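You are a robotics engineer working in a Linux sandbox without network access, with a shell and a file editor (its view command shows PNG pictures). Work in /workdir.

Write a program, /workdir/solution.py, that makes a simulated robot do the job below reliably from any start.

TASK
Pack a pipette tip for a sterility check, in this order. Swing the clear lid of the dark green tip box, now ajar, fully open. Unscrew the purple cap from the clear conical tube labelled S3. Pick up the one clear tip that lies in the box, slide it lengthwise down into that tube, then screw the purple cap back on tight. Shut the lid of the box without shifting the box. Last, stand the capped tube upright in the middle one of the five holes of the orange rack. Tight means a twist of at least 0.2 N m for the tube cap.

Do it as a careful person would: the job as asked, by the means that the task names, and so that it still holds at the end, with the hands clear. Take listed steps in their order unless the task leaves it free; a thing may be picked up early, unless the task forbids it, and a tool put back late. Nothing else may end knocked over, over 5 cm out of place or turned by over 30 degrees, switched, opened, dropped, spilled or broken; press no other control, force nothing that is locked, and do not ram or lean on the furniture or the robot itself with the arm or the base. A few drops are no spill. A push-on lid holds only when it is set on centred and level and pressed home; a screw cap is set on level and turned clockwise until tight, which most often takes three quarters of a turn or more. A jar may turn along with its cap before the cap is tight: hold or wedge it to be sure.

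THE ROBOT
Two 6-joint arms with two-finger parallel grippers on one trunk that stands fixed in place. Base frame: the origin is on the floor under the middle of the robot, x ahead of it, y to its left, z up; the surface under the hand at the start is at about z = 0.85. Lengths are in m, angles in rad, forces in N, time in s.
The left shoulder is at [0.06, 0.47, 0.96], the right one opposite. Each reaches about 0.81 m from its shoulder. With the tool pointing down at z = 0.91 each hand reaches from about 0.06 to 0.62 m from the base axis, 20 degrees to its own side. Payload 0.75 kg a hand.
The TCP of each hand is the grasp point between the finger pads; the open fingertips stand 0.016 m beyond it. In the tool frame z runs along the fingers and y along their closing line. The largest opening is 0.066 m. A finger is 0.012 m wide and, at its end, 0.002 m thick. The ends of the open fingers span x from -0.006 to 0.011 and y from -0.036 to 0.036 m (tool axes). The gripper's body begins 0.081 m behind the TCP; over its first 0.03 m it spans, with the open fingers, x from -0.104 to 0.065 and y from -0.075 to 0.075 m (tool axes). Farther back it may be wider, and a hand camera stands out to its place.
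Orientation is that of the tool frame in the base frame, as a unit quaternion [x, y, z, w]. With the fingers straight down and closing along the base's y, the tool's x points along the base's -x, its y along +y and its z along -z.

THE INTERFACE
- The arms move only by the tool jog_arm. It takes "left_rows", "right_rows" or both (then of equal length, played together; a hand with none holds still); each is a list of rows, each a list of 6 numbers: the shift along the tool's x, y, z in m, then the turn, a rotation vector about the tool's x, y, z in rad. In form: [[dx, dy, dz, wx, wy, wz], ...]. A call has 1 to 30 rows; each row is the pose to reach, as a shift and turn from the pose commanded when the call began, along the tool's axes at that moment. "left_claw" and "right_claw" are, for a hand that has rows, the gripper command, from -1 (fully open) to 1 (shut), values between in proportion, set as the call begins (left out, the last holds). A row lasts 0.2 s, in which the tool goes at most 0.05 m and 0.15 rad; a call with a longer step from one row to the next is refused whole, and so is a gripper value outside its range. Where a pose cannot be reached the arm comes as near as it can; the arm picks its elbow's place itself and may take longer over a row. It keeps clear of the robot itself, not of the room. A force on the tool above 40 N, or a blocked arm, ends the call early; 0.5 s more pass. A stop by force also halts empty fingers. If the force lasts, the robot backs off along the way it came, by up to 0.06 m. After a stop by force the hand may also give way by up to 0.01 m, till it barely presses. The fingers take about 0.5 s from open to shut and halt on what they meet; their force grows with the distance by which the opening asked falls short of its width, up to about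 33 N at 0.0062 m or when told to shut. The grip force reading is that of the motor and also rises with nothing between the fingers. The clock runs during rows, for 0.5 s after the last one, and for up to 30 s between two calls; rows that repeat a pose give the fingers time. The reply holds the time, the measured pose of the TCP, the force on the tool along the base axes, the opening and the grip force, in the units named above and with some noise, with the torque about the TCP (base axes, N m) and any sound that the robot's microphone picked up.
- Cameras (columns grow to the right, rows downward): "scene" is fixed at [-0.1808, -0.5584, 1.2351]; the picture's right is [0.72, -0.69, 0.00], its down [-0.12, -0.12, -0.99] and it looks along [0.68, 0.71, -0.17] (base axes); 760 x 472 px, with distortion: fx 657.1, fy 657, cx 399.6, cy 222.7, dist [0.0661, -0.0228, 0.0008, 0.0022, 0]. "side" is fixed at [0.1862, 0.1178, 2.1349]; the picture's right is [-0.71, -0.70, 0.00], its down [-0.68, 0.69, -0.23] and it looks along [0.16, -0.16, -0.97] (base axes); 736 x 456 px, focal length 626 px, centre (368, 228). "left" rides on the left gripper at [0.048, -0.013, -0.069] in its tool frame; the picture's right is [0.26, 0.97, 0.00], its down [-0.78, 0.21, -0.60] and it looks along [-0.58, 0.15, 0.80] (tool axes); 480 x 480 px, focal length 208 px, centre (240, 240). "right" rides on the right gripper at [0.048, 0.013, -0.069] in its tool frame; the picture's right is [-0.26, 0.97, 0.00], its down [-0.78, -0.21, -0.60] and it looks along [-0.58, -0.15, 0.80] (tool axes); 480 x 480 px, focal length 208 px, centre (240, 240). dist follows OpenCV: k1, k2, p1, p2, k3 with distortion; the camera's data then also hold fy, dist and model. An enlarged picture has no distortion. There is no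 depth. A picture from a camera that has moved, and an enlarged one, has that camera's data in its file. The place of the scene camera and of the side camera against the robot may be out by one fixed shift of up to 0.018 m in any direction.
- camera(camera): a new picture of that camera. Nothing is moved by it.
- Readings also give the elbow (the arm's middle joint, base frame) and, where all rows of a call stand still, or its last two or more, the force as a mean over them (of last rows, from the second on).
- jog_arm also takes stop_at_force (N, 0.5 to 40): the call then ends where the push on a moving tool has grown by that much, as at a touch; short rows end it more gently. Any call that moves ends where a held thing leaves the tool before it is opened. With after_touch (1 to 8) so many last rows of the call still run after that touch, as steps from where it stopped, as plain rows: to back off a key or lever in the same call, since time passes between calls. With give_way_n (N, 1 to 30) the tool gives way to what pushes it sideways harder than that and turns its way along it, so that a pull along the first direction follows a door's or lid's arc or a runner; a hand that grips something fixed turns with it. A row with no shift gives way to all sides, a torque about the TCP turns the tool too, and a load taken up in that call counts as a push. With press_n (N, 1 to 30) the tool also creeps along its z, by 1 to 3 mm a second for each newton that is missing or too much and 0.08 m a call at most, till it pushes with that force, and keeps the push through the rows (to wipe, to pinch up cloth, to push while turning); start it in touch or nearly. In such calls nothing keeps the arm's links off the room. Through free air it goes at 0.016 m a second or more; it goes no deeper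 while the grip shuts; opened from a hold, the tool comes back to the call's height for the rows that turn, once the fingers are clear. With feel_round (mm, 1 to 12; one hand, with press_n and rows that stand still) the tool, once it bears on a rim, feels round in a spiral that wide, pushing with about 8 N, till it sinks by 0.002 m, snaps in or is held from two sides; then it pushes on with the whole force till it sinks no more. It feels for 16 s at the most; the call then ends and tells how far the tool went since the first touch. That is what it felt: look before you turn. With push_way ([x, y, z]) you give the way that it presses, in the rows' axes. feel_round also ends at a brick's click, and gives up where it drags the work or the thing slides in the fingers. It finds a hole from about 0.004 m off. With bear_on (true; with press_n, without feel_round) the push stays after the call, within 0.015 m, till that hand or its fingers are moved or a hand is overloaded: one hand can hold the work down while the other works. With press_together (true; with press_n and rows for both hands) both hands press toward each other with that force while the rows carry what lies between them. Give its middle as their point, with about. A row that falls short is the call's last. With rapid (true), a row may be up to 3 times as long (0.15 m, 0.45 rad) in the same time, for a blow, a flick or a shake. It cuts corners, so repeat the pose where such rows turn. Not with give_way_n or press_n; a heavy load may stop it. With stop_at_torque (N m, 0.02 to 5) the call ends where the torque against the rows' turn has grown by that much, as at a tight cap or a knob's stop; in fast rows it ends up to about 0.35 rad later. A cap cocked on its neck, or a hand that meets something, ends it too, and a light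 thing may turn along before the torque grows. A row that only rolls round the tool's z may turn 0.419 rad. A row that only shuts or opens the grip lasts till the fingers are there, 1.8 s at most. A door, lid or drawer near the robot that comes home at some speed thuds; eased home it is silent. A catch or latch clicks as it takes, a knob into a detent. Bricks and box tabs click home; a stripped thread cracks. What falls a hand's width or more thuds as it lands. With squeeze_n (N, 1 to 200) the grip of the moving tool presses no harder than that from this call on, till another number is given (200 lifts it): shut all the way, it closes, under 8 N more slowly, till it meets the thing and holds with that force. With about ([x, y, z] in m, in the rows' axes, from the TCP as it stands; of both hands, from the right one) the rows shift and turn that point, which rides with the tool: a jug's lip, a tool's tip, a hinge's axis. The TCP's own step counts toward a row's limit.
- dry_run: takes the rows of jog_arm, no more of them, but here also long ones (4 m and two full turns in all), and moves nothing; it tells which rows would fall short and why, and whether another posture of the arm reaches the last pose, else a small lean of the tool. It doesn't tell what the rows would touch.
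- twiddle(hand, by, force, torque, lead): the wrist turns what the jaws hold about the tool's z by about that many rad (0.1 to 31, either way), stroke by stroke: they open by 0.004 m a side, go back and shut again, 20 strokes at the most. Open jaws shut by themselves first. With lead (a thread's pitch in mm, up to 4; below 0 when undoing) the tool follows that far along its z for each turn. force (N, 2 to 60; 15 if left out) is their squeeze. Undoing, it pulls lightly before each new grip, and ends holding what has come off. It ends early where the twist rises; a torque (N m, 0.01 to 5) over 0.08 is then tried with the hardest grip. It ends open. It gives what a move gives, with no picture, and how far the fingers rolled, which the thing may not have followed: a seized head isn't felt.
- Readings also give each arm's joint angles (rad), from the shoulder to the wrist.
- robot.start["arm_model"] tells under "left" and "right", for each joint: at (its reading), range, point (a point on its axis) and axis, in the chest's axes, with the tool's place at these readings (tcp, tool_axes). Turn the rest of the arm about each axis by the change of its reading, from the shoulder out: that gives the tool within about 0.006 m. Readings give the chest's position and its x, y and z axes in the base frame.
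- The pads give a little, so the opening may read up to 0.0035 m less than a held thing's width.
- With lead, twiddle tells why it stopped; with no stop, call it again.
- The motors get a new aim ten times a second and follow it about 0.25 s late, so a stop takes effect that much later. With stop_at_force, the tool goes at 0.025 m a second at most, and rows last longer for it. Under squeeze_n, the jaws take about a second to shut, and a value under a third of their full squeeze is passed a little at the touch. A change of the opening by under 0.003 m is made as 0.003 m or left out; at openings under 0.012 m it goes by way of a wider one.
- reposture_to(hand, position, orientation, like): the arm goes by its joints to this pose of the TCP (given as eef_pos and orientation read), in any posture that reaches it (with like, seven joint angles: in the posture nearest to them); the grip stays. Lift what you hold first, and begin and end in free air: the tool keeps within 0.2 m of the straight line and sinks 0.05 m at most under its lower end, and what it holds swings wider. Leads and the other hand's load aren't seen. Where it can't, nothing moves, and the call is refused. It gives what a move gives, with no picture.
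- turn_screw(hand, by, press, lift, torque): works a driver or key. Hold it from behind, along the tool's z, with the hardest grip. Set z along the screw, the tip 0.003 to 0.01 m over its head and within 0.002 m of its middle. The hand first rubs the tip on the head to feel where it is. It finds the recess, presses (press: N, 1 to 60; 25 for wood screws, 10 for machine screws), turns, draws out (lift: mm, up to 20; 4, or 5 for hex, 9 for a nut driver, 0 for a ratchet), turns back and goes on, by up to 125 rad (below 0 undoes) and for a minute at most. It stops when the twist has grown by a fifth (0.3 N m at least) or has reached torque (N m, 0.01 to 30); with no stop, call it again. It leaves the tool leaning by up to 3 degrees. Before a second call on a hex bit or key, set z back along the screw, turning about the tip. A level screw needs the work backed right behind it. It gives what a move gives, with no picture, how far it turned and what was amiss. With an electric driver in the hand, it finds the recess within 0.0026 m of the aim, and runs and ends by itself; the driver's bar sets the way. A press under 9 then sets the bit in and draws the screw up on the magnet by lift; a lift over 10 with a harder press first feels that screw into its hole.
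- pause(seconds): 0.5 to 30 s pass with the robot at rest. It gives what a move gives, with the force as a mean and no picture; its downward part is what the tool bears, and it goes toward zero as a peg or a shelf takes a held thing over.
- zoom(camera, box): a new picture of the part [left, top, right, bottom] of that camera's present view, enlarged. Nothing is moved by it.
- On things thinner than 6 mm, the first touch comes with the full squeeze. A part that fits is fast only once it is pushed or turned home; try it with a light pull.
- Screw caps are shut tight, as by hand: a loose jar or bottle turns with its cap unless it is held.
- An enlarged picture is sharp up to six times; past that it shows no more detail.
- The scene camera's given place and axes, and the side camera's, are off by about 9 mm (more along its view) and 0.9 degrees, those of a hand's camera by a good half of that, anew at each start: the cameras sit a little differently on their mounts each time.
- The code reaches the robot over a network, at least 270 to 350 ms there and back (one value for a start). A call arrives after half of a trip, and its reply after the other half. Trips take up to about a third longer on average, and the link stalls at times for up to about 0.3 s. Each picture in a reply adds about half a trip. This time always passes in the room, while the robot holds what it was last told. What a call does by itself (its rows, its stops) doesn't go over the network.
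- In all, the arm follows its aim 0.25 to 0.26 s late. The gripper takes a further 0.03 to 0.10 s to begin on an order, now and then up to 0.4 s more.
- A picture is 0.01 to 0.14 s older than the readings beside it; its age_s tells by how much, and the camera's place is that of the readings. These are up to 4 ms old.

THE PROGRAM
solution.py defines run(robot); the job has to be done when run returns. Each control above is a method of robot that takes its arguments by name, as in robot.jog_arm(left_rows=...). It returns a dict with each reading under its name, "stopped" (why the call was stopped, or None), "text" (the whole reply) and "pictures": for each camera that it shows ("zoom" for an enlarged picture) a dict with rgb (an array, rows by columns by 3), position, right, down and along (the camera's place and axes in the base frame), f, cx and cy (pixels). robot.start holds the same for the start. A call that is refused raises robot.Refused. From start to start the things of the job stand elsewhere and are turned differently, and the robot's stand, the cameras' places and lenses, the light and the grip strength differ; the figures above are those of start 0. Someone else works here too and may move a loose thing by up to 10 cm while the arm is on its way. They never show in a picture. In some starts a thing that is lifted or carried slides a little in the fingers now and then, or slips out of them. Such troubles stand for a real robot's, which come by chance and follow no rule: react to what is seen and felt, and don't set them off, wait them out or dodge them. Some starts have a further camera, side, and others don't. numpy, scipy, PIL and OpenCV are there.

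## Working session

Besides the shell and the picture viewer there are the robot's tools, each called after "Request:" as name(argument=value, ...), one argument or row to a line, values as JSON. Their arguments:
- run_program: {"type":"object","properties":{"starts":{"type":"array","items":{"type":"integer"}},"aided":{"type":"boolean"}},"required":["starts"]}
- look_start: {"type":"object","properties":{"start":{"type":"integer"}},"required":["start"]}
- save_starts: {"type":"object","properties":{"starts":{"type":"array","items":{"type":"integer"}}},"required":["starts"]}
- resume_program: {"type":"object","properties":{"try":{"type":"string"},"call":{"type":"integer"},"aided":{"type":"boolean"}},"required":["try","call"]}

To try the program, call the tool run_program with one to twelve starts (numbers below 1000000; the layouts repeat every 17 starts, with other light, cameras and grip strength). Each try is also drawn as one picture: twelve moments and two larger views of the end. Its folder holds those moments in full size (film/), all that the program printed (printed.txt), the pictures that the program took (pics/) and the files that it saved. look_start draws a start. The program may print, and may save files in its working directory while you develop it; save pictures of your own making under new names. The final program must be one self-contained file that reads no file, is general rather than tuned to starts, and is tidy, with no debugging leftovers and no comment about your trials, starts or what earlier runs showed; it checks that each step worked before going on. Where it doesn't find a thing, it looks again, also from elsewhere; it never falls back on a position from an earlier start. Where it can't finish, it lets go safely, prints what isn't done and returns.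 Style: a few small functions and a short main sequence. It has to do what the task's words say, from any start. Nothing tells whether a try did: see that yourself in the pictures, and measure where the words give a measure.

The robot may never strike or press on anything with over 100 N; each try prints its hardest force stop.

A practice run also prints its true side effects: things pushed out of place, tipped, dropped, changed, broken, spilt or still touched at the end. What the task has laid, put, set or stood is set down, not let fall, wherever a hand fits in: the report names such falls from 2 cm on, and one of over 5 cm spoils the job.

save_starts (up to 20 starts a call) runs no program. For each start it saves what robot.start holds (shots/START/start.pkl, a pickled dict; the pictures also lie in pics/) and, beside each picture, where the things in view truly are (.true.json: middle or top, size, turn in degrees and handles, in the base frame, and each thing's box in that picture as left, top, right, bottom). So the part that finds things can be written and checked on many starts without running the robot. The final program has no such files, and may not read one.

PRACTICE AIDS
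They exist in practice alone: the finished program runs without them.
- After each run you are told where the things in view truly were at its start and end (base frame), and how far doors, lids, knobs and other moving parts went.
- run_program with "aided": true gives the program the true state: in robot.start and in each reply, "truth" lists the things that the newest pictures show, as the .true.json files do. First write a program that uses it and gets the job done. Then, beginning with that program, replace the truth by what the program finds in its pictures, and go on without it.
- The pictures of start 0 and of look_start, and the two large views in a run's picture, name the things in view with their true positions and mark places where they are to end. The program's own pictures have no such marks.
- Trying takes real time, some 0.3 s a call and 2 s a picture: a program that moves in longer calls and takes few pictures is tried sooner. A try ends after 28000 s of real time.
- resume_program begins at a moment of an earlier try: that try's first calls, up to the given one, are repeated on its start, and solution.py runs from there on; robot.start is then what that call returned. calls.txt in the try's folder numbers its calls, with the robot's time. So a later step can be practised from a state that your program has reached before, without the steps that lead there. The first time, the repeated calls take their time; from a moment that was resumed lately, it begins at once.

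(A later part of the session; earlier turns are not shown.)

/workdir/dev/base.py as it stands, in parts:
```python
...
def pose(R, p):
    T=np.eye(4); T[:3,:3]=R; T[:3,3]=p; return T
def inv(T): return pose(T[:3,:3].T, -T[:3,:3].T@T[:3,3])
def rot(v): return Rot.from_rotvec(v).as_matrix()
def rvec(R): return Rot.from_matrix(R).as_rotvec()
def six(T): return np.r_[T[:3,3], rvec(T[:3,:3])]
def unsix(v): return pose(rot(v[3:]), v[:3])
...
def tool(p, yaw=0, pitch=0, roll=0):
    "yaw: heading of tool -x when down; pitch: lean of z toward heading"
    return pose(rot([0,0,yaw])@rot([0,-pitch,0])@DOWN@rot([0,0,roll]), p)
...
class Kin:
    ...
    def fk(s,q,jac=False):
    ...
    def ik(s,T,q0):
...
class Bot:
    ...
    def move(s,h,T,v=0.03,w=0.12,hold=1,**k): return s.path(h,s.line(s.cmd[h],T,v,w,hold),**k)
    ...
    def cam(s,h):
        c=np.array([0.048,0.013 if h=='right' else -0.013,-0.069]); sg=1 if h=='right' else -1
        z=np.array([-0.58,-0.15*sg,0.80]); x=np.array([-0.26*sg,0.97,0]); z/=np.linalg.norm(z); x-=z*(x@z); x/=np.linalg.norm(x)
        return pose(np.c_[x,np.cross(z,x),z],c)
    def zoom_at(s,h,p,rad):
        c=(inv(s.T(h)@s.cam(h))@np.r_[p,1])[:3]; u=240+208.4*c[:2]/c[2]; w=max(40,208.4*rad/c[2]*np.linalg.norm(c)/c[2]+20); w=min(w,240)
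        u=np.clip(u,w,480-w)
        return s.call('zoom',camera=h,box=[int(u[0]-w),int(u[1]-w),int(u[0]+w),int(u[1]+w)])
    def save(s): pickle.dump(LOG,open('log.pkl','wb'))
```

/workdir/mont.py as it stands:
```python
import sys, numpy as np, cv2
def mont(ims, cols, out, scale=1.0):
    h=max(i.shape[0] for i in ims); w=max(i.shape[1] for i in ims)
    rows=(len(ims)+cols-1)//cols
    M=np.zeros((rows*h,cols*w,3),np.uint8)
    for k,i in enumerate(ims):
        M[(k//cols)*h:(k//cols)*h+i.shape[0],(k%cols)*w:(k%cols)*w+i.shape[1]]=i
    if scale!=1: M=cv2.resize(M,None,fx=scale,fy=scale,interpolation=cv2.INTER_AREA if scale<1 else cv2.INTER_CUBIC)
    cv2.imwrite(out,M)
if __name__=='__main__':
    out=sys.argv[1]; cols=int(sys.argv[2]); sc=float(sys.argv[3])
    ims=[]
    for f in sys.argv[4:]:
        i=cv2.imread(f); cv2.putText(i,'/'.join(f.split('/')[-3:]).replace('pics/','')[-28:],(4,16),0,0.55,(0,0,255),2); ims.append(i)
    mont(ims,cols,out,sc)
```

```bash
cd /workdir; cat > dev/vis.py <<'E'
from scipy import ndimage, optimize
from scipy.spatial import cKDTree
def cam_pose(pic): 
    u,_,v=np.linalg.svd(np.c_[pic['right'],pic['down'],pic['along']]); return pose(u@v,pic['position'])
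def project(pic,C,P):
    c=(np.asarray(P)-C[:3,3])@C[:3,:3]
    return c[...,:2]/np.maximum(c[...,2:],1e-3)*pic['f']+[pic['cx'],pic['cy']]
def rays(pic,C,uv):
    uv=np.asarray(uv,float); d=np.concatenate([(uv-[pic['cx'],pic['cy']])/pic['f'],np.ones(uv.shape[:-1]+(1,))],-1)
    return d@C[:3,:3].T
def on_level(pic,C,uv,z):
    d=rays(pic,C,uv); return C[:3,3]+d*((z-C[2,3])/d[...,2:])
def sample(img,uv):
    uv=(uv-0.5).astype(np.float32)
    return cv2.remap(img,uv[...,0],uv[...,1],cv2.INTER_LINEAR,borderMode=cv2.BORDER_REPLICATE)
PITCH=0.009
def grid_holes(pic,C,guess,half=0.13,res=0.0005):
    a=np.arange(-half,half,res); P=np.stack(np.broadcast_arrays(guess[0]+a[:,None],guess[1]+a[None,:],guess[2]),-1)
    uv=project(pic,C,P); H,W=pic['rgb'].shape[:2]
    ok=(uv[...,0]>0)&(uv[...,0]<W)&(uv[...,1]>0)&(uv[...,1]<H)
    g=np.log(sample(pic['rgb'][...,:2].astype(np.float32).mean(2),uv)+20)
    s=0.0022/res
    xx,yy,xy=[ndimage.gaussian_filter(g,s,order=o)*s*s for o in((2,0),(0,2),(1,1))]
    blob=(xx+yy)/2-np.hypot((xx-yy)/2,xy)
    blob[~ndimage.binary_erosion(ok,iterations=7)]=0
    i,j=np.nonzero((blob==ndimage.maximum_filter(blob,11))&(blob>0.012))
    if len(i)<30: return None
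    L=xx+yy
    di=(L[i+1,j]-L[i-1,j])/(2*(2*L[i,j]-L[i+1,j]-L[i-1,j])+1e-9); dj=(L[i,j+1]-L[i,j-1])/(2*(2*L[i,j]-L[i,j+1]-L[i,j-1])+1e-9)
    pts=np.c_[guess[0]-half+(i+np.clip(di,-1,1))*res, guess[1]-half+(j+np.clip(dj,-1,1))*res]
    tree=cKDTree(pts); d,nb=tree.query(pts,9)
    v=pts[nb[:,1:]]-pts[:,None]
    rough=np.abs(d[:,1:5]/PITCH-1).max(1)+np.linalg.norm(v.sum(1),axis=1)/PITCH
    cells=np.stack(np.meshgrid(np.arange(-12,13),np.arange(-12,13),indexing='ij'),-1).reshape(-1,2).astype(float)
    best=None
    for k in np.argsort(rough)[:5]:
        e=v[k,0]; Hm=np.array([[e[0],-e[1],pts[k,0]],[e[1],e[0],pts[k,1]],[0,0,1]])
        for reach in(1,2,3,5,8,12,12):
            c=cells[np.abs(cells).max(1)<=reach]
            dd,m=tree.query(cv2.perspectiveTransform(c[None],Hm)[0]); hit=dd<(0.0025 if reach==1 else 0.0013)
            if hit.sum()<7: break
            Hm,_=cv2.findHomography(c[hit],pts[m[hit]])
            if Hm is None: break
        else:
            if best is None or hit.sum()>len(best[0]): best=c[hit].astype(int),pts[m[hit]],Hm
    if best is None: return None
    c,p,Hm=best
    opts=[]
    for n0,n1 in((8,12),(12,8)):
        for a0 in range(-n0+1,1):
            for a1 in range(-n1+1,1):
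                ins=(c[:,0]>=a0)&(c[:,0]<a0+n0)&(c[:,1]>=a1)&(c[:,1]<a1+n1)
                opts.append((ins.sum(),n0,n1,a0,a1,ins))
    opts.sort(key=lambda o:-o[0]); n,n0,n1,a0,a1,ins=opts[0]
    if n<45 or n-opts[1][0]<3: return None
    m=(c[ins]-[a0+(n0-1)/2,a1+(n1-1)/2])*PITCH
    if n0==12: m=m[:,::-1]*[1,-1]
    p=p[ins]
    if (m[:,0]*(p[:,0]-p[:,0].mean())).sum()<0: m=-m
    return np.c_[m,np.zeros(n)], project(pic,C,np.c_[p,np.full(n,guess[2])])
def solve_view(pic,X0,model,uv):
    "pose of the model in the camera"
    f=lambda v:(project(pic,inv(X0@unsix(v)),model)-uv).ravel()
    r=optimize.least_squares(f,np.zeros(6),loss='soft_l1',f_scale=0.4)
    return X0@unsix(r.x), np.sqrt(np.mean(f(r.x)**2))
E
cat > dev/an.py <<'E'
exec(open('/workdir/dev/base.py').read()); exec(open('/workdir/dev/vis.py').read())
import glob,json,sys
def load(run):
    run=glob.glob(f'/workdir/runs/{run}*')[0]
    L=pickle.load(open(run+'/log.pkl','rb')); files=sorted(f for f in glob.glob(run+'/pics/*.png') if '/000_' not in f)
    out=[]; k=0
    for name,args,r,x in L[1:]:
        for c,p in x['pics'].items():
            p=dict(p); p['file']=files[k]; p['rgb']=cv2.imread(files[k])[...,::-1].copy(); k+=1
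            p['cam']=args.get('camera'); p['state']=x['state']; p['cmd']=x['cmd']; p['n']=x['n']; p['truth']={t['name']:t for t in r.get('truth',[])}; out.append(p)
    return L,out
def Tof(st,h): return pose(Rot.from_quat(st[h+'_orientation']).as_matrix(), st[h+'_eef_pos'])
E
cat > dev/a1.py <<'E'
exec(open('/workdir/dev/an.py').read())
L,pics=load('003'); B=pose(np.eye(3),[0.42,-0.15,0.94]); res=[]
for p in pics:
    C=cam_pose(p); t=time.time(); g=grid_holes(p,C,B[:3,3])
    if g is None: print('none'); continue
    X,e=solve_view(p,inv(C)@B,*g); Ct=B@inv(X)
    T=Tof(p['state'],'right'); M=inv(T)@C; Tt=Ct@inv(M)
    print(p['n'],len(g[0]),'%.2f'%e,'cam',((Ct[:3,3]-C[:3,3])*1000).round(1),'tcp',((Tt[:3,3]-T[:3,3])*1000).round(1),np.degrees(rvec(Ct[:3,:3]@C[:3,:3].T)).round(2),np.array(p['state']['right_joint angles'])[J].round(2))
    res.append((np.array(p['state']['right_joint angles'])[J],T,C,Ct,p['state'],p['cmd']))
pickle.dump((L[0][2],res),open('v/r3.pkl','wb')); print(M,time.time()-t)
E
python3 dev/a1.py
```

```text
3 64 0.94 cam [ 37.9   4.8 -12.1] tcp [ 31.6   2.7 -16.1] [-1.    5.01 -1.13] [ 0.84  0.46  0.82 -0.13  1.9   0.76]
none
7 82 1.01 cam [  6.4   0.  -22.4] tcp [  5.4   1.8 -21.3] [ 2.1   1.31 -0.28] [ 0.6   0.1   1.33  0.12  1.45 -0.57]
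9 82 0.92 cam [ 10.6   4.7 -16.9] tcp [  8.8   4.3 -18.9] [ 0.28  1.79 -0.6 ] [ 0.76  0.19  1.03 -0.13  1.61  0.81]
none
13 81 0.98 cam [ -0.9   2.8 -15.5] tcp [ -0.3   1.  -16.1] [-0.99 -0.07 -0.88] [ 0.8   0.63  0.56 -0.22  1.86 -0.43]
15 94 0.71 cam [  7.    5.4 -15.3] tcp [  6.7   4.6 -15.6] [ 0.14  0.24 -0.67] [ 0.9  -0.06  1.61 -0.32  1.34  0.92]
17 85 0.87 cam [ -0.1  -4.2 -16.1] tcp [  0.4  -3.8 -15.6] [ 0.52 -0.16 -0.35] [ 0.86  0.54  0.66 -0.1   1.84 -0.66]
none
21 80 0.60 cam [ 11.5  -0.1 -14.6] tcp [ 10.8  -0.2 -15.6] [ 0.31  1.43 -0.41] [ 1.03  0.01  1.52 -0.34  1.23 -0.25]
23 80 0.93 cam [  4.6   1.  -18.3] tcp [  4.2   1.2 -18.5] [ 0.66  0.87 -0.43] [ 0.75  0.2   1.12  0.02  1.51 -0.29]
25 73 0.94 cam [  1.5   0.1 -22.4] tcp [  1.3   1.8 -20.9] [ 2.22  0.5  -0.3 ] [ 0.58  0.2   1.25  0.08  1.39 -0.46]
27 88 0.71 cam [  8.2   4.3 -16.5] tcp [  8.1   3.8 -16.9] [ 0.26  0.4  -0.63] [ 0.94 -0.1   1.57 -0.22  1.38  0.24]
none
31 86 1.14 cam [ -3.4  -0.9 -17.9] tcp [ -1.6  -1.3 -17.9] [-0.21 -1.02 -0.61] [ 0.84  0.58  0.52 -0.03  2.06 -0.78]
33 84 0.95 cam [  6.2   3.3 -15.3] tcp [  5.7   2.5 -15.9] [-0.65  0.83 -0.62] [ 0.83  0.21  1.13 -0.13  1.64 -1.26]
35 82 0.65 cam [  8.5   6.3 -12.9] tcp [  7.5   5.6 -14.2] [ 0.18  1.06 -0.66] [ 0.83 -0.08  1.68 -0.27  1.15  1.13]
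37 80 0.85 cam [ -8.3   4.9 -13.7] tcp [ -7.4   5.  -13.5] [ 0.18  0.22 -0.83] [ 0.35  0.76  0.45  0.59  1.96 -0.92]
39 90 0.68 cam [  7.5  -1.9 -18.4] tcp [  7.3  -2.3 -18.6] [ 0.3   0.05 -0.4 ] [ 1.08  0.36  0.94 -0.53  1.69  0.98]
41 93 0.93 cam [  6.8  -1.2 -17.6] tcp [  5.6  -0.6 -17.7] [ 0.7   1.38 -0.36] [ 0.77  0.29  1.    0.02  1.74 -0.57]
43 83 0.77 cam [  5.2   2.  -13.8] tcp [  4.9   1.7 -14. ] [-0.38  0.89 -0.6 ] [ 0.75  0.14  1.41  0.09  1.37 -1.44]
45 79 0.74 cam [  4.4   3.9 -14.7] tcp [  3.7   3.5 -15.3] [ 0.26  0.52 -0.63] [ 0.76  0.16  1.33 -0.13  1.49  0.79]
47 74 1.32 cam [  9.    2.8 -15.7] tcp [  7.3   0.4 -18.2] [-1.38  2.16 -1.14] [ 0.9   0.55  0.7  -0.26  1.78 -0.35]
49 82 0.63 cam [ -4.1   4.8 -20.4] tcp [ -3.5   5.4 -19.6] [ 0.9   0.14 -0.75] [ 0.41  0.42  0.77  0.3   1.9  -0.68]
51 78 0.56 cam [ -0.8   2.4 -16.9] tcp [ -1.1   2.3 -17. ] [ 0.33  0.18 -0.68] [0.64 0.7  0.29 0.09 2.17 0.72]
53 89 1.26 cam [ -1.3   5.5 -13.3] tcp [ -1.3   4.1 -13.9] [-0.61  0.38 -0.77] [0.66 0.33 1.11 0.07 1.47 0.09]
55 84 0.61 cam [ -2.4   5.  -16. ] tcp [ -1.7   5.2 -15.6] [ 0.28  0.44 -0.73] [ 0.43  0.28  1.18  0.44  1.56 -1.34]
57 90 1.01 cam [  4.8   3.7 -15.4] tcp [  4.    3.6 -16.5] [ 0.45  0.91 -0.45] [ 0.73  0.15  1.35 -0.19  1.37  0.48]
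59 80 0.97 cam [ -1.    6.5 -14.2] tcp [ -0.5   6.4 -14.4] [-0.19  0.55 -0.68] [ 0.43  0.2   1.24  0.4   1.55 -1.43]
61 83 0.72 cam [  8.7   1.8 -18.4] tcp [  7.9   1.9 -18.7] [ 0.3   1.22 -0.43] [ 0.81  0.11  1.16 -0.03  1.63 -0.74]
63 83 0.78 cam [  7.8   3.  -15.8] tcp [  6.    2.9 -17. ] [ 0.27  1.63 -0.55] [0.7  0.27 1.01 0.07 1.78 0.19]
none
67 83 0.82 cam [ -1.1   7.3 -11.9] tcp [ -0.2   6.3 -13.1] [-0.94  0.17 -0.83] [ 0.56  0.11  1.36  0.3   1.45 -1.01]
69 78 0.61 cam [  8.8   3.  -14.2] tcp [  8.3   2.7 -15.1] [ 0.4   0.69 -0.5 ] [ 0.95 -0.04  1.61 -0.32  1.29  0.74]
71 81 0.65 cam [ -4.    5.3 -16.1] tcp [ -3.2   5.5 -15.9] [ 0.12  0.26 -0.72] [ 0.42  0.36  1.    0.43  1.61 -1.47]
73 77 0.67 cam [ -0.5   7.8 -22.4] tcp [ -0.4   8.6 -21.8] [ 1.46  0.31 -0.59] [ 0.34  0.12  1.24  0.3   1.51 -0.17]
[[-0.2579 -0.7749 -0.5771  0.0483]
 [ 0.9662 -0.2058 -0.1554  0.0127]
 [ 0.0016 -0.5977  0.8017 -0.0698]
 [ 0.      0.      0.      1.    ]] 0.054393768310546875
```

```bash
cd /workdir; cat > dev/a2.py <<'E'
exec(open('/workdir/dev/an.py').read())
from mont import mont
L,pics=load('003'); B=pose(np.eye(3),[0.42,-0.15,0.94]); ims=[]
for p in pics:
    C=cam_pose(p); g=grid_holes(p,C,B[:3,3])
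    if g is None: continue
    X,e=solve_view(p,inv(C)@B,*g)
    f=lambda v:(project(p,inv(X@unsix(v[:6])),g[0]*[1+v[6],1,1])-g[1]).ravel()
    r=optimize.least_squares(f,np.zeros(7),loss='soft_l1',f_scale=0.4); print(p['n'],r.x[6].round(4),np.sqrt(np.mean(f(r.x)**2)).round(2),np.median(abs(f(r.x))).round(2),end=' | ')
    if p['n'] in (15,69,55,33):
        a=np.arange(-0.1,0.1,0.00025); P=np.stack(np.broadcast_arrays(a[60:-60,None],a[None,:],0),-1)
        im=sample(p['rgb'],project(p,inv(X),P))[...,::-1].copy()
        for m in g[0]: cv2.circle(im,(int((m[1]+0.1)*4000),int((m[0]+0.1)*4000)-60),1,(0,0,255),-1)
        ims.append(im)
mont(ims,2,'v/a.png')
E
PYTHONPATH=. python3 dev/a2.py
```

```text
Traceback (most recent call last):
  File "/workdir/dev/a2.py", line 1, in <module>
    exec(open('/workdir/dev/an.py').read())
    ~~~~^^^^^^^^^^^^^^^^^^^^^^^^^^^^^^^^^^^
  File "<string>", line 1, in <module>
  File "<string>", line 1, in <module>
ModuleNotFoundError: No module named 'cv2'
```

View /workdir/v/a.png

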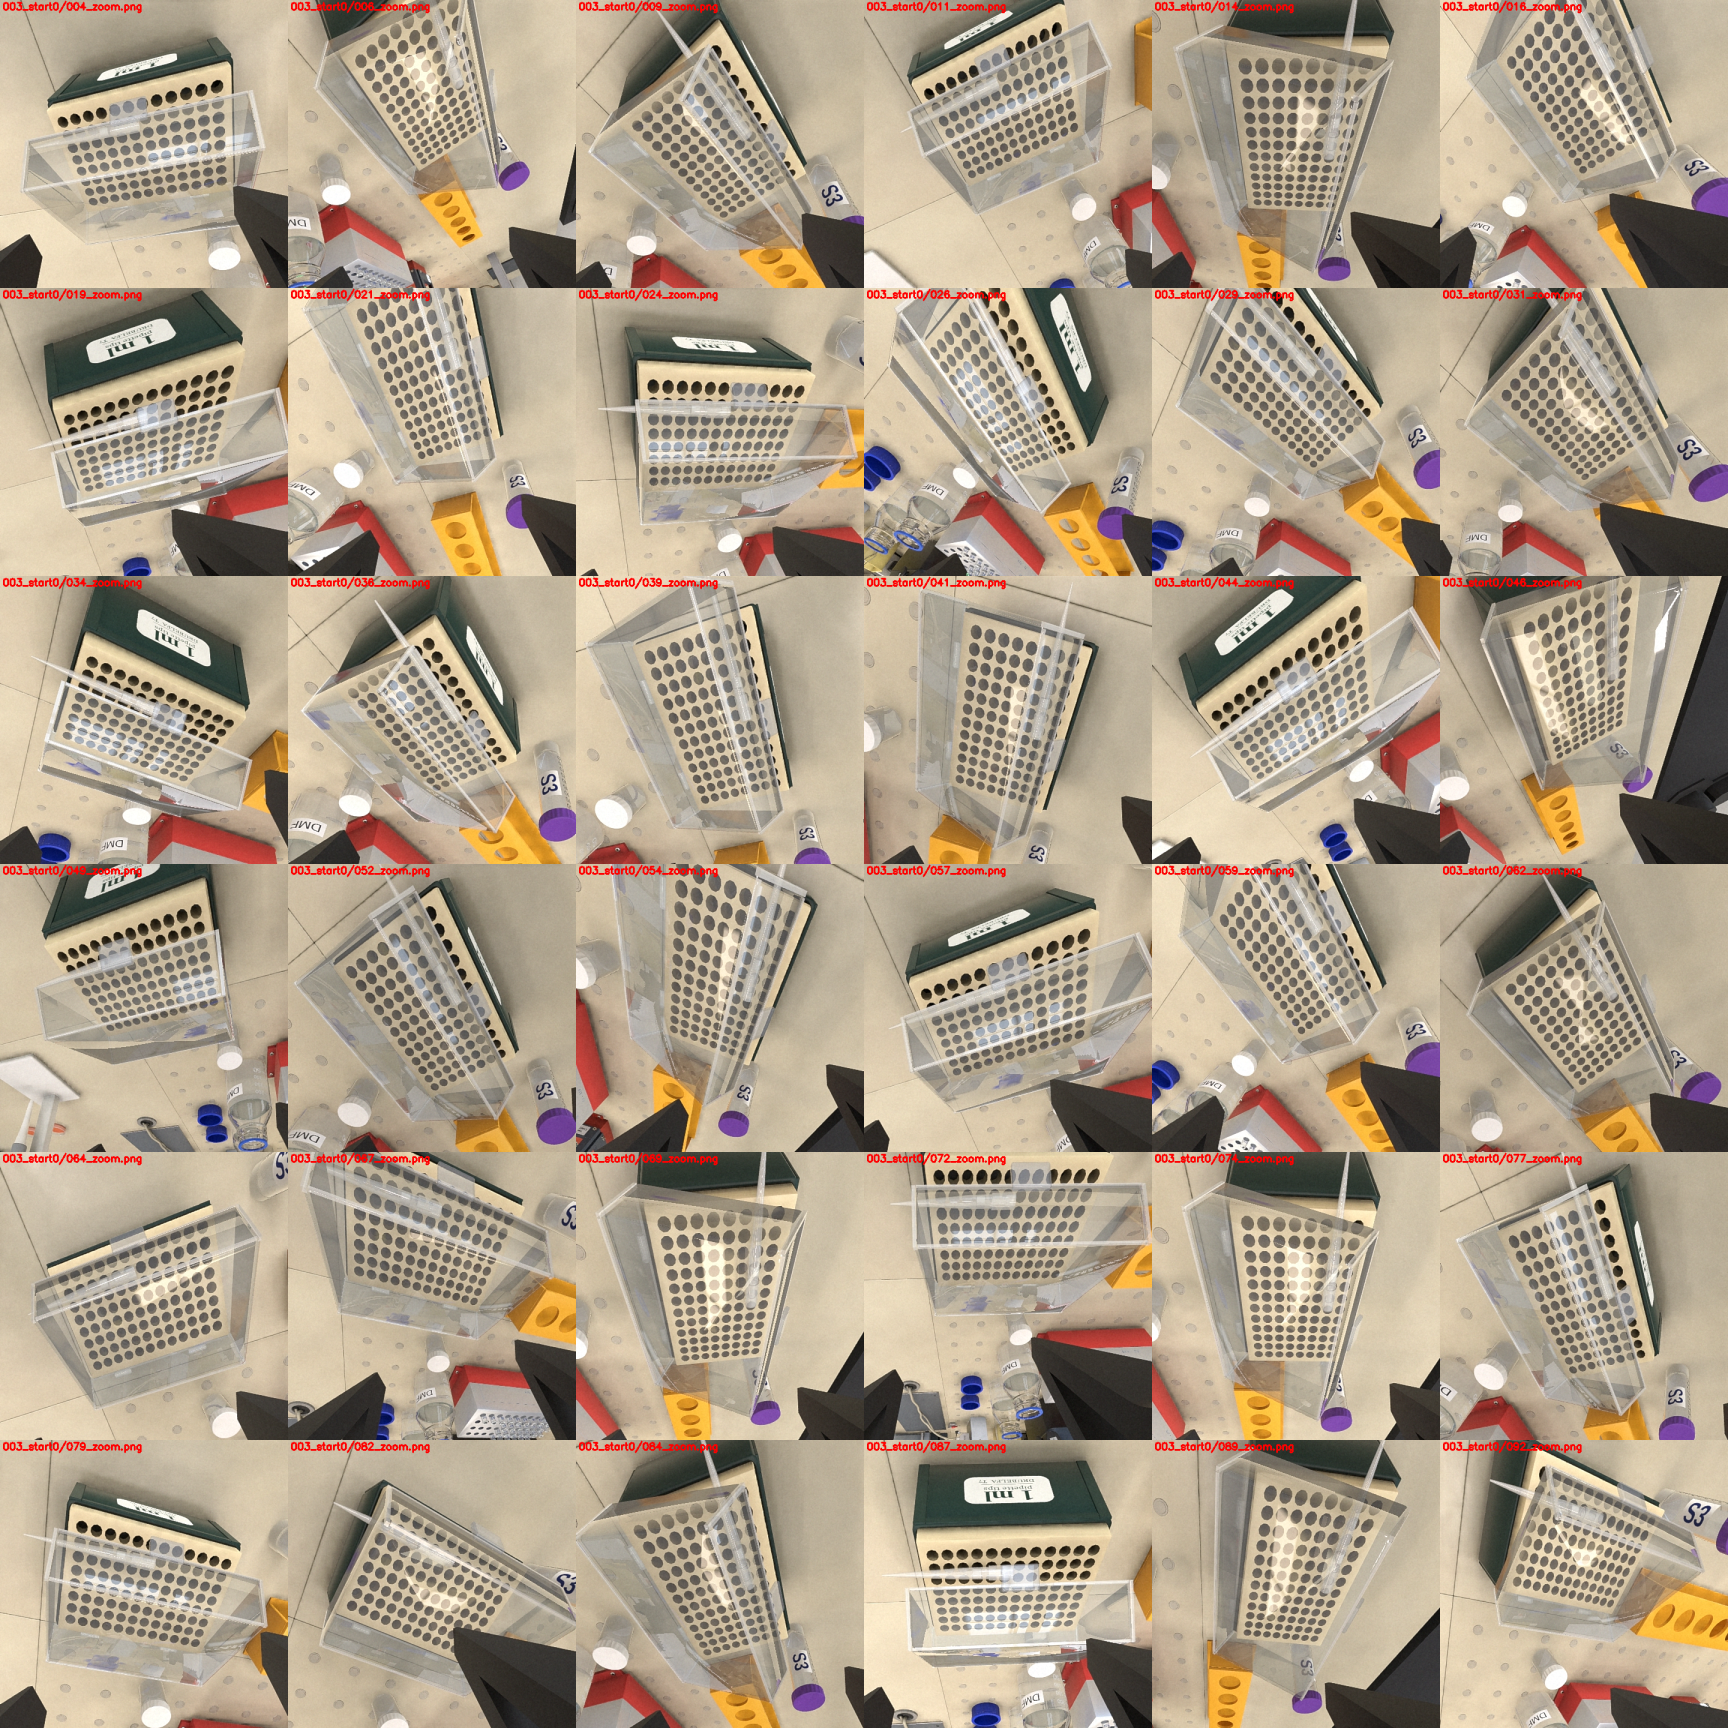

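```bash
cd /workdir; echo "sys.path.append('/workdir'); from mont import mont" >> dev/an.py; python3 dev/a2.py
```

```text
3 0.0154 0.95 0.45 | 7 0.0409 0.84 0.35 | 9 0.0046 0.92 0.26 | 13 0.0158 0.8 0.35 | 15 0.0008 0.71 0.25 | 17 -0.0213 0.7 0.41 | 21 0.0044 0.6 0.29 | 23 0.0157 0.89 0.35 | 25 0.017 0.86 0.34 | 27 0.003 0.71 0.25 | 31 -0.0293 0.82 0.43 | 33 -0.0222 0.76 0.35 | 35 -0.0005 0.65 0.29 | 37 0.0031 0.85 0.21 | 39 0.0155 0.65 0.28 | 41 0.0115 0.93 0.4 | 43 -0.0098 0.74 0.33 | 45 0.0075 0.73 0.23 | 47 0.0395 0.91 0.34 | 49 0.0093 0.62 0.3 | 51 0.0031 0.54 0.21 | 53 -0.0255 1.0 0.41 | 55 0.0046 0.61 0.17 | 57 0.0029 1.01 0.33 | 59 -0.0004 0.97 0.22 | 61 0.0051 0.71 0.26 | 63 0.0042 0.79 0.28 | 67 -0.016 0.83 0.38 | 69 -0.0047 0.61 0.21 | 71 0.0039 0.64 0.15 | 73 0.0059 0.67 0.3 | 
```

View /workdir/v/a.png

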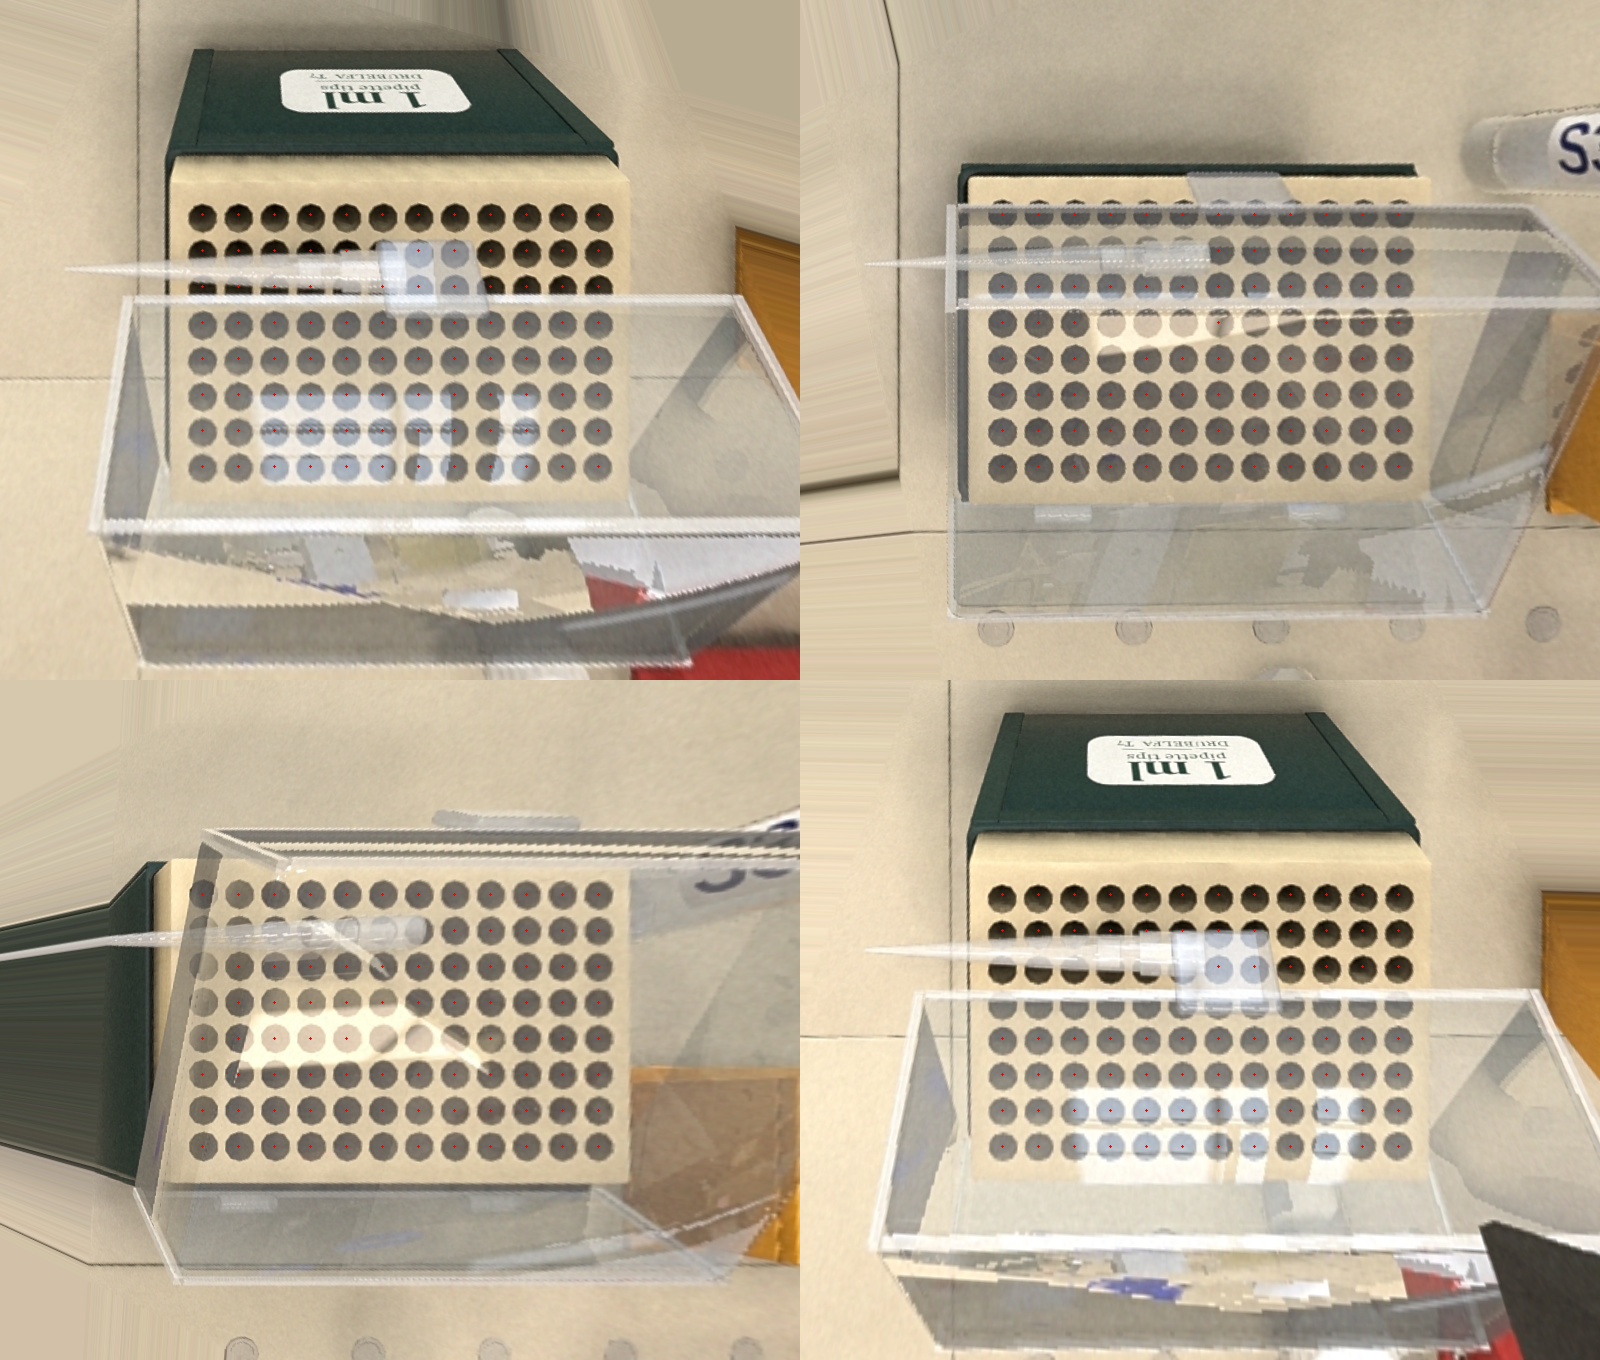

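```bash
cd /workdir; sed -i 's/^PITCH=0.009$/PITCH=0.0096/' dev/vis.py; cat >> dev/vis.py <<'E'
def edge_points(pic,img,C,P,N,reach,steps=25):
    "where img rises most along N about the points P: pixels and strength"
    s=np.linspace(-reach,reach,steps); uv=project(pic,C,P[:,None]+N[:,None]*s[:,None])
    g=ndimage.gaussian_filter1d(sample(img,uv),1.2,axis=1,order=1,mode='nearest')
    k=np.clip(g.argmax(1),1,steps-2); n=np.arange(len(P)); a,b,c=g[n,k-1],g[n,k],g[n,k+1]
    t=k+np.clip((a-c)/(2*(a-2*b+c)-1e-9),-1,1)
    return project(pic,C,P+N*(-reach+t*(s[1]-s[0]))[:,None]), np.where((b>=a)&(b>=c),b,0)
HOLES=np.array([[(i-3.5)*PITCH,(j-5.5)*PITCH,0] for i in range(8) for j in range(12)])
def refine_grid(pic,X):
    a=np.arange(12)*np.pi/6; N=np.tile(np.c_[np.cos(a),np.sin(a),0*a],(96,1)); cen=np.repeat(HOLES,12,0)
    img=pic['rgb'][...,:2].astype(np.float32).mean(2); r=0.0037; H,W=img.shape
    for reach in(0.0014,0.0009):
        uv,s=edge_points(pic,img,inv(X),cen+N*r,N,reach)
        ok=(s>0.3*np.percentile(s,75))&(uv>2).all(1)&(uv<[W-2,H-2]).all(1)
        f=lambda v:(np.linalg.norm(on_level(pic,inv(X@unsix(v[:6])),uv[ok],0)-cen[ok],axis=1)-r-v[6])*1000
        o=optimize.least_squares(f,np.zeros(7),loss='cauchy',f_scale=0.12,x_scale=[1,1,1,10,10,10,1])
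        X=X@unsix(o.x[:6]); r+=o.x[6]
    return X,r,np.median(abs(o.fun)),ok.sum()
E
cat > dev/a1.py <<'E'
exec(open('/workdir/dev/an.py').read())
L,pics=load('003'); B=pose(np.eye(3),[0.42,-0.15,0.94]); res=[]
for p in pics:
    C=cam_pose(p); t=time.time(); g=grid_holes(p,C,B[:3,3])
    if g is None: print('none'); continue
    X,e=solve_view(p,inv(C)@B,*g); X,r,e,n=refine_grid(p,X); Ct=B@inv(X)
    T=Tof(p['state'],'right'); M=inv(T)@C; Tt=Ct@inv(M)
    print(p['n'],n,'%.3f %.2f'%(e,r*1000),'tcp',((Tt[:3,3]-T[:3,3])*1000).round(1),np.degrees(rvec(Ct[:3,:3]@C[:3,:3].T)).round(2),np.array(p['state']['right_joint angles'])[J].round(2))
    res.append((np.array(p['state']['right_joint angles'])[J],T,C,Ct,p['state'],p['cmd']))
pickle.dump((L[0][2],res),open('v/r3.pkl','wb')); print(time.time()-t)
E
python3 dev/a1.py
```

```text
3 788 0.066 3.82 tcp [14.3  2.1 -3.5] [ 0.14 -0.38 -0.62] [ 0.84  0.46  0.82 -0.13  1.9   0.76]
none
7 1035 0.071 3.82 tcp [-2.8 -3.1 -3.9] [ 0.59  0.17 -0.67] [ 0.6   0.1   1.33  0.12  1.45 -0.57]
9 1096 0.066 3.81 tcp [-3.7  3.6 -3.2] [ 0.32 -0.23 -0.64] [ 0.76  0.19  1.03 -0.13  1.61  0.81]
none
13 1056 0.068 3.82 tcp [-1.9 -3.1 -3.4] [ 0.54 -0.09 -0.54] [ 0.8   0.63  0.56 -0.22  1.86 -0.43]
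15 1063 0.074 3.81 tcp [-4.5  1.7 -5.1] [ 0.36 -0.46 -0.6 ] [ 0.9  -0.06  1.61 -0.32  1.34  0.92]
17 1053 0.070 3.80 tcp [-0.9 -3.6 -3.4] [ 0.42  0.2  -0.6 ] [ 0.86  0.54  0.66 -0.1   1.84 -0.66]
none
21 1068 0.080 3.82 tcp [-1.7 -3.2 -4.9] [ 0.6   0.07 -0.38] [ 1.03  0.01  1.52 -0.34  1.23 -0.25]
23 1056 0.075 3.81 tcp [-3.  -1.8 -4. ] [ 0.61  0.06 -0.6 ] [ 0.75  0.2   1.12  0.02  1.51 -0.29]
25 1045 0.068 3.82 tcp [-2.3 -2.7 -4.3] [ 0.69  0.12 -0.65] [ 0.58  0.2   1.25  0.08  1.39 -0.46]
27 1060 0.077 3.81 tcp [-4.7 -1.3 -4.6] [ 0.57 -0.18 -0.54] [ 0.94 -0.1   1.57 -0.22  1.38  0.24]
none
31 1055 0.061 3.82 tcp [-1.5 -4.  -2.7] [ 0.3   0.06 -0.66] [ 0.84  0.58  0.52 -0.03  2.06 -0.78]
33 1085 0.065 3.81 tcp [ 2.  -4.6 -2.7] [ 0.47  0.43 -0.59] [ 0.83  0.21  1.13 -0.13  1.64 -1.26]
35 1064 0.070 3.83 tcp [-3.5  3.5 -4.5] [ 0.34 -0.35 -0.68] [ 0.83 -0.08  1.68 -0.27  1.15  1.13]
37 1076 0.077 3.81 tcp [-1.4 -3.1 -3.4] [ 0.39  0.5  -0.71] [ 0.35  0.76  0.45  0.59  1.96 -0.92]
39 1102 0.074 3.81 tcp [-3.3  2.6 -5.6] [ 0.28 -0.59 -0.4 ] [ 1.08  0.36  0.94 -0.53  1.69  0.98]
41 1044 0.072 3.81 tcp [-2.6 -3.7 -3. ] [ 0.51  0.16 -0.65] [ 0.77  0.29  1.    0.02  1.74 -0.57]
43 1075 0.064 3.81 tcp [ 2.  -3.9 -3.9] [ 0.31  0.56 -0.64] [ 0.75  0.14  1.41  0.09  1.37 -1.44]
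45 1090 0.065 3.81 tcp [-4.4  2.3 -4.1] [ 0.2  -0.41 -0.71] [ 0.76  0.16  1.33 -0.13  1.49  0.79]
47 1008 0.071 3.83 tcp [-2.4 -3.3 -3.5] [ 0.5  -0.13 -0.52] [ 0.9   0.55  0.7  -0.26  1.78 -0.35]
49 1061 0.069 3.81 tcp [-2.5 -3.5 -2.9] [ 0.58  0.24 -0.71] [ 0.41  0.42  0.77  0.3   1.9  -0.68]
51 1085 0.061 3.82 tcp [-4.5  2.9 -1.9] [ 0.02 -0.32 -0.69] [0.64 0.7  0.29 0.09 2.17 0.72]
53 1074 0.064 3.82 tcp [-4.3 -0.  -3.9] [ 0.5  -0.02 -0.7 ] [0.66 0.33 1.11 0.07 1.47 0.09]
55 1093 0.064 3.81 tcp [ 0.  -3.4 -4.4] [ 0.47  0.59 -0.65] [ 0.43  0.28  1.18  0.44  1.56 -1.34]
57 1064 0.068 3.81 tcp [-3.6  0.5 -4.7] [ 0.5  -0.27 -0.6 ] [ 0.73  0.15  1.35 -0.19  1.37  0.48]
59 1067 0.066 3.81 tcp [ 0.5 -3.5 -4. ] [ 0.49  0.59 -0.62] [ 0.43  0.2   1.24  0.4   1.55 -1.43]
61 1090 0.063 3.81 tcp [-1.6 -3.2 -3.2] [ 0.43  0.21 -0.6 ] [ 0.81  0.11  1.16 -0.03  1.63 -0.74]
63 1075 0.070 3.81 tcp [-5.5 -0.2 -2.5] [ 0.32 -0.22 -0.74] [0.7  0.27 1.01 0.07 1.78 0.19]
none
67 1047 0.069 3.82 tcp [-1.3 -3.3 -4. ] [ 0.49  0.46 -0.65] [ 0.56  0.11  1.36  0.3   1.45 -1.01]
69 1035 0.069 3.80 tcp [-4.6  0.9 -5.3] [ 0.41 -0.39 -0.6 ] [ 0.95 -0.04  1.61 -0.32  1.29  0.74]
71 1086 0.068 3.82 tcp [ 1.5 -3.3 -4.1] [ 0.47  0.64 -0.58] [ 0.42  0.36  1.    0.43  1.61 -1.47]
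73 1064 0.070 3.82 tcp [-4.  -0.2 -2.6] [ 0.58 -0.   -0.76] [ 0.34  0.12  1.24  0.3   1.51 -0.17]
0.08036661148071289
```

```bash
cd /workdir; cat > dev/a3.py <<'E'
exec(open('/workdir/dev/an.py').read())
st,res=pickle.load(open('v/r3.pkl','rb')); res=res[1:]; K=Kin(st,'right'); B=np.array([0.42,-0.15,0.94])
M=inv(res[0][1])@res[0][2]
print('fk vs read',np.array([six(inv(K.fk(r[0]))@r[1]) for r in res]).std(0)*1000,np.array([six(inv(K.fk(r[0]))@r[1]) for r in res]).mean(0)*1000)
print('mount',np.array([six(inv(M)@inv(r[1])@r[2]) for r in res]).std(0)*1000)
def grav(q):
    T,Jm,P,A=K.fk(q,True); g=np.array([0,0,-1.]); W=P[4]
    pts=[(1,(P[1]+P[2])/2,0.8),(2,(P[2]+P[3])/2,0.4),(3,(P[3]+P[4])/2,0.3),(5,T[:3,3]-0.11*T[:3,2],0.7)]
    return np.array([sum(m*9.8*A[j]@np.cross(c-P[j],g) for k,c,m in pts if k>=j) for j in range(6)])
G=[grav(r[0]) for r in res]
def fit(use):
    def f(v):
        v=v*use; out=[]
        for (q,T,C,Ct,_,_),g in zip(res,G):
            D=K.fk(q+v[:6]+v[13:19]*g)@inv(K.fk(q))
            Cm=D@C@inv(M)@unsix(v[6:12])@M; Co=Ct.copy(); Co[:3,3]=B+(Ct[:3,3]-B)*(1+v[12])+v[19:22]
            e=six(inv(Cm@inv(M))@Co@inv(M)); out+=list(e*[1000,1000,1000,200,200,200])
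        return np.r_[out,v*0.5]
    o=optimize.least_squares(f,np.zeros(22)); e=o.fun[:-22].reshape(-1,6)
    v=o.x*use
    print('q',np.degrees(v[:6]).round(2),'mount',(v[6:9]*1000).round(1),np.degrees(v[9:12]).round(2),'scale',v[12].round(4),'g',np.degrees(v[13:19]).round(2),'B',v[19:]*1000); print('  rms mm',e[:,:3].std(0).round(2),'deg',np.degrees(e[:,3:].std(0)/200).round(3))
fit(np.r_[np.zeros(6),np.ones(6),1,np.zeros(6),0,0,0])
fit(np.r_[np.zeros(6),np.ones(6),1,np.zeros(6),1,1,1])
fit(np.r_[np.ones(12),0,np.zeros(6),0,0,0])
fit(np.r_[np.ones(12),1,np.zeros(6),0,0,0])
fit(np.r_[np.ones(12),1,np.ones(6),0,0,0])
fit(np.r_[np.ones(12),1,np.ones(6),1,1,1])
E
python3 dev/a3.py
```

```text
fk vs read [0.2619 0.229  0.3659 1.1964 1.1757 1.1424] [-0.0105 -0.0243  0.1656  0.2692  0.4438  0.1447]
mount [0.3451 0.1772 0.1901 0.9508 0.9703 0.9259]
q [ 0.  0. -0. -0. -0.  0.] mount [4.3 1.6 5.6] [-0.14 -0.43  0.71] scale -0.0127 g [0. 0. 0. 0. 0. 0.] B [0. 0. 0.]
  rms mm [0.55 0.64 0.3 ] deg [0.069 0.086 0.057]
q [ 0.  0.  0. -0. -0. -0.] mount [4.7 1.5 4. ] [-0.14 -0.43  0.71] scale -0.0134 g [ 0. -0. -0.  0.  0. -0.] B [-0.4923 -0.9885  1.7053]
  rms mm [0.28 0.19 0.35] deg [0.069 0.086 0.057]
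q [ 0.01  0.13  0.14  0.12 -0.22 -9.36] mount [4.7 2.2 1. ] [-0.01 -0.45 10.08] scale 0.0 g [0. 0. 0. 0. 0. 0.] B [0. 0. 0.]
  rms mm [0.37 0.4  0.42] deg [0.063 0.083 0.026]
q [ 0.01  0.16  0.05  0.1  -0.16  0.38] mount [4.6 1.4 3.9] [-0.07 -0.45  0.34] scale -0.0118 g [0. 0. 0. 0. 0. 0.] B [0. 0. 0.]
  rms mm [0.24 0.23 0.3 ] deg [0.061 0.083 0.021]
q [ 0.01  0.27  0.21  0.09 -0.24  4.  ] mount [4.8 1.2 3.8] [-0.1  -0.39 -3.28] scale -0.0127 g [-0.   -0.02 -0.03 -0.52 -0.14  0.24] B [0. 0. 0.]
  rms mm [0.23 0.17 0.27] deg [0.048 0.067 0.031]
q [-0.05  0.13  0.44  0.09 -0.16  1.85] mount [4.7 1.3 3.4] [-0.1  -0.4  -1.18] scale -0.0132 g [-0.   -0.01 -0.09 -0.52 -0.2  -0.33] B [-0.2447 -0.8475  1.1298]
  rms mm [0.23 0.17 0.26] deg [0.048 0.062 0.023]
```

```bash
cd /workdir; sed -i 's/^PITCH=0.0096$/PITCH=0.0095/' dev/vis.py; cat > dev/a4.py <<'E'
exec(open('/workdir/dev/an.py').read())
for s in range(17):
    d=pickle.load(open(f'shots/{s}/start.pkl','rb')); th={}
    for f in glob.glob(f'shots/{s}/pics/*.true.json'):
        for t in json.load(open(f))['things']: th[t['name']]=t
    B=pose(np.eye(3),np.array(th['tip box']['centre'])+[0,0,0.045])
    p=d['pictures']['right']; C=cam_pose(p); g=grid_holes(p,C,B[:3,3])
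    if g is None: print(s,'none'); continue
    X,e=solve_view(p,inv(C)@B,*g); X,r,e,n=refine_grid(p,X); Ct=B@inv(X)
    print(s,n,'%.3f %.2f'%(e,r*1000),'cam',((Ct[:3,3]-C[:3,3])*1000).round(1),np.degrees(rvec(Ct[:3,:3]@C[:3,:3].T)).round(2),'box seen',(((C@X)[:3,3]-B[:3,3])*1000).round(1))
E
python3 dev/a4.py
```

```text
0 none
1 none
2 none
3 1082 0.348 2.65 cam [ 9.6 -1.5  2.9] [-1.25  2.71 -0.02] box seen [3.6 7.6 6. ]
4 1061 0.355 3.13 cam [11.9 -1.2  7.7] [ 1.8   5.62 -0.17] box seen [15.4 -7.  11.3]
5 none
6 none
7 none
8 1098 0.288 3.40 cam [-3.3  4.4 -0.9] [ 1.8  -2.22 -0.81] box seen [ -7.1 -10.3  -6. ]
9 none
10 none
11 1043 0.279 3.37 cam [-1.7 -3.2 -4.8] [ 0.48 -1.15  6.25] box seen [ -0.8 -18.2   1.1]
12 none
13 none
14 1073 0.376 2.74 cam [ 11.7 -15.8   7.6] [-0.2   5.27  2.75] box seen [15.7  2.4 20. ]
15 none
16 none
```

```bash
cd /workdir; cat > dev/e2.py <<'E'
def run(robot):
    b=Bot(robot); rng=np.random.default_rng(2)
    box=np.array(b.truth['tip box']['centre'])+[0,0,0.045]
    try:
      for h in('right','left'):
        o='left' if h=='right' else 'right'
        b.move(o,tool([0.25,0.42 if o=='left' else -0.5,1.16]),v=0.045)
        n=0; poses=[]
        while n<8:
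            yaw=rng.uniform(-0.3,2.2) if h=='right' else rng.uniform(-1.6,-0.2); pitch=-0.1+n*0.17 if h=='right' else 0.1+n*0.14
            T=tool([0,0,0],yaw,pitch); T[:3,:3]=rot(rng.normal(0,0.15,3))@T[:3,:3]
            C=T@b.cam(h); d=rng.uniform(0.22,0.36)
            ray=C[:3,:3]@np.array([rng.uniform(-0.2,0.3),rng.uniform(-0.8,-0.35),1]); ray/=np.linalg.norm(ray)
            T[:3,3]=box-ray*d-C[:3,3]
            if T[2,3]<1.07 or ray[2]>-0.45: continue
            q,e=b.kin[h].ik(T,b.q(h))
            if e>1e-4 or q[4]<0.3 or q[2]<0.3 or abs(q[3])>1.3: continue
            n+=1
            r=b.move(h,T,hold=2,v=0.045,w=0.14)
            b.zoom_at(h,box,0.07)
    finally: b.save()
E
cat dev/base.py dev/e2.py > solution.py
```

```text
(no output)
```

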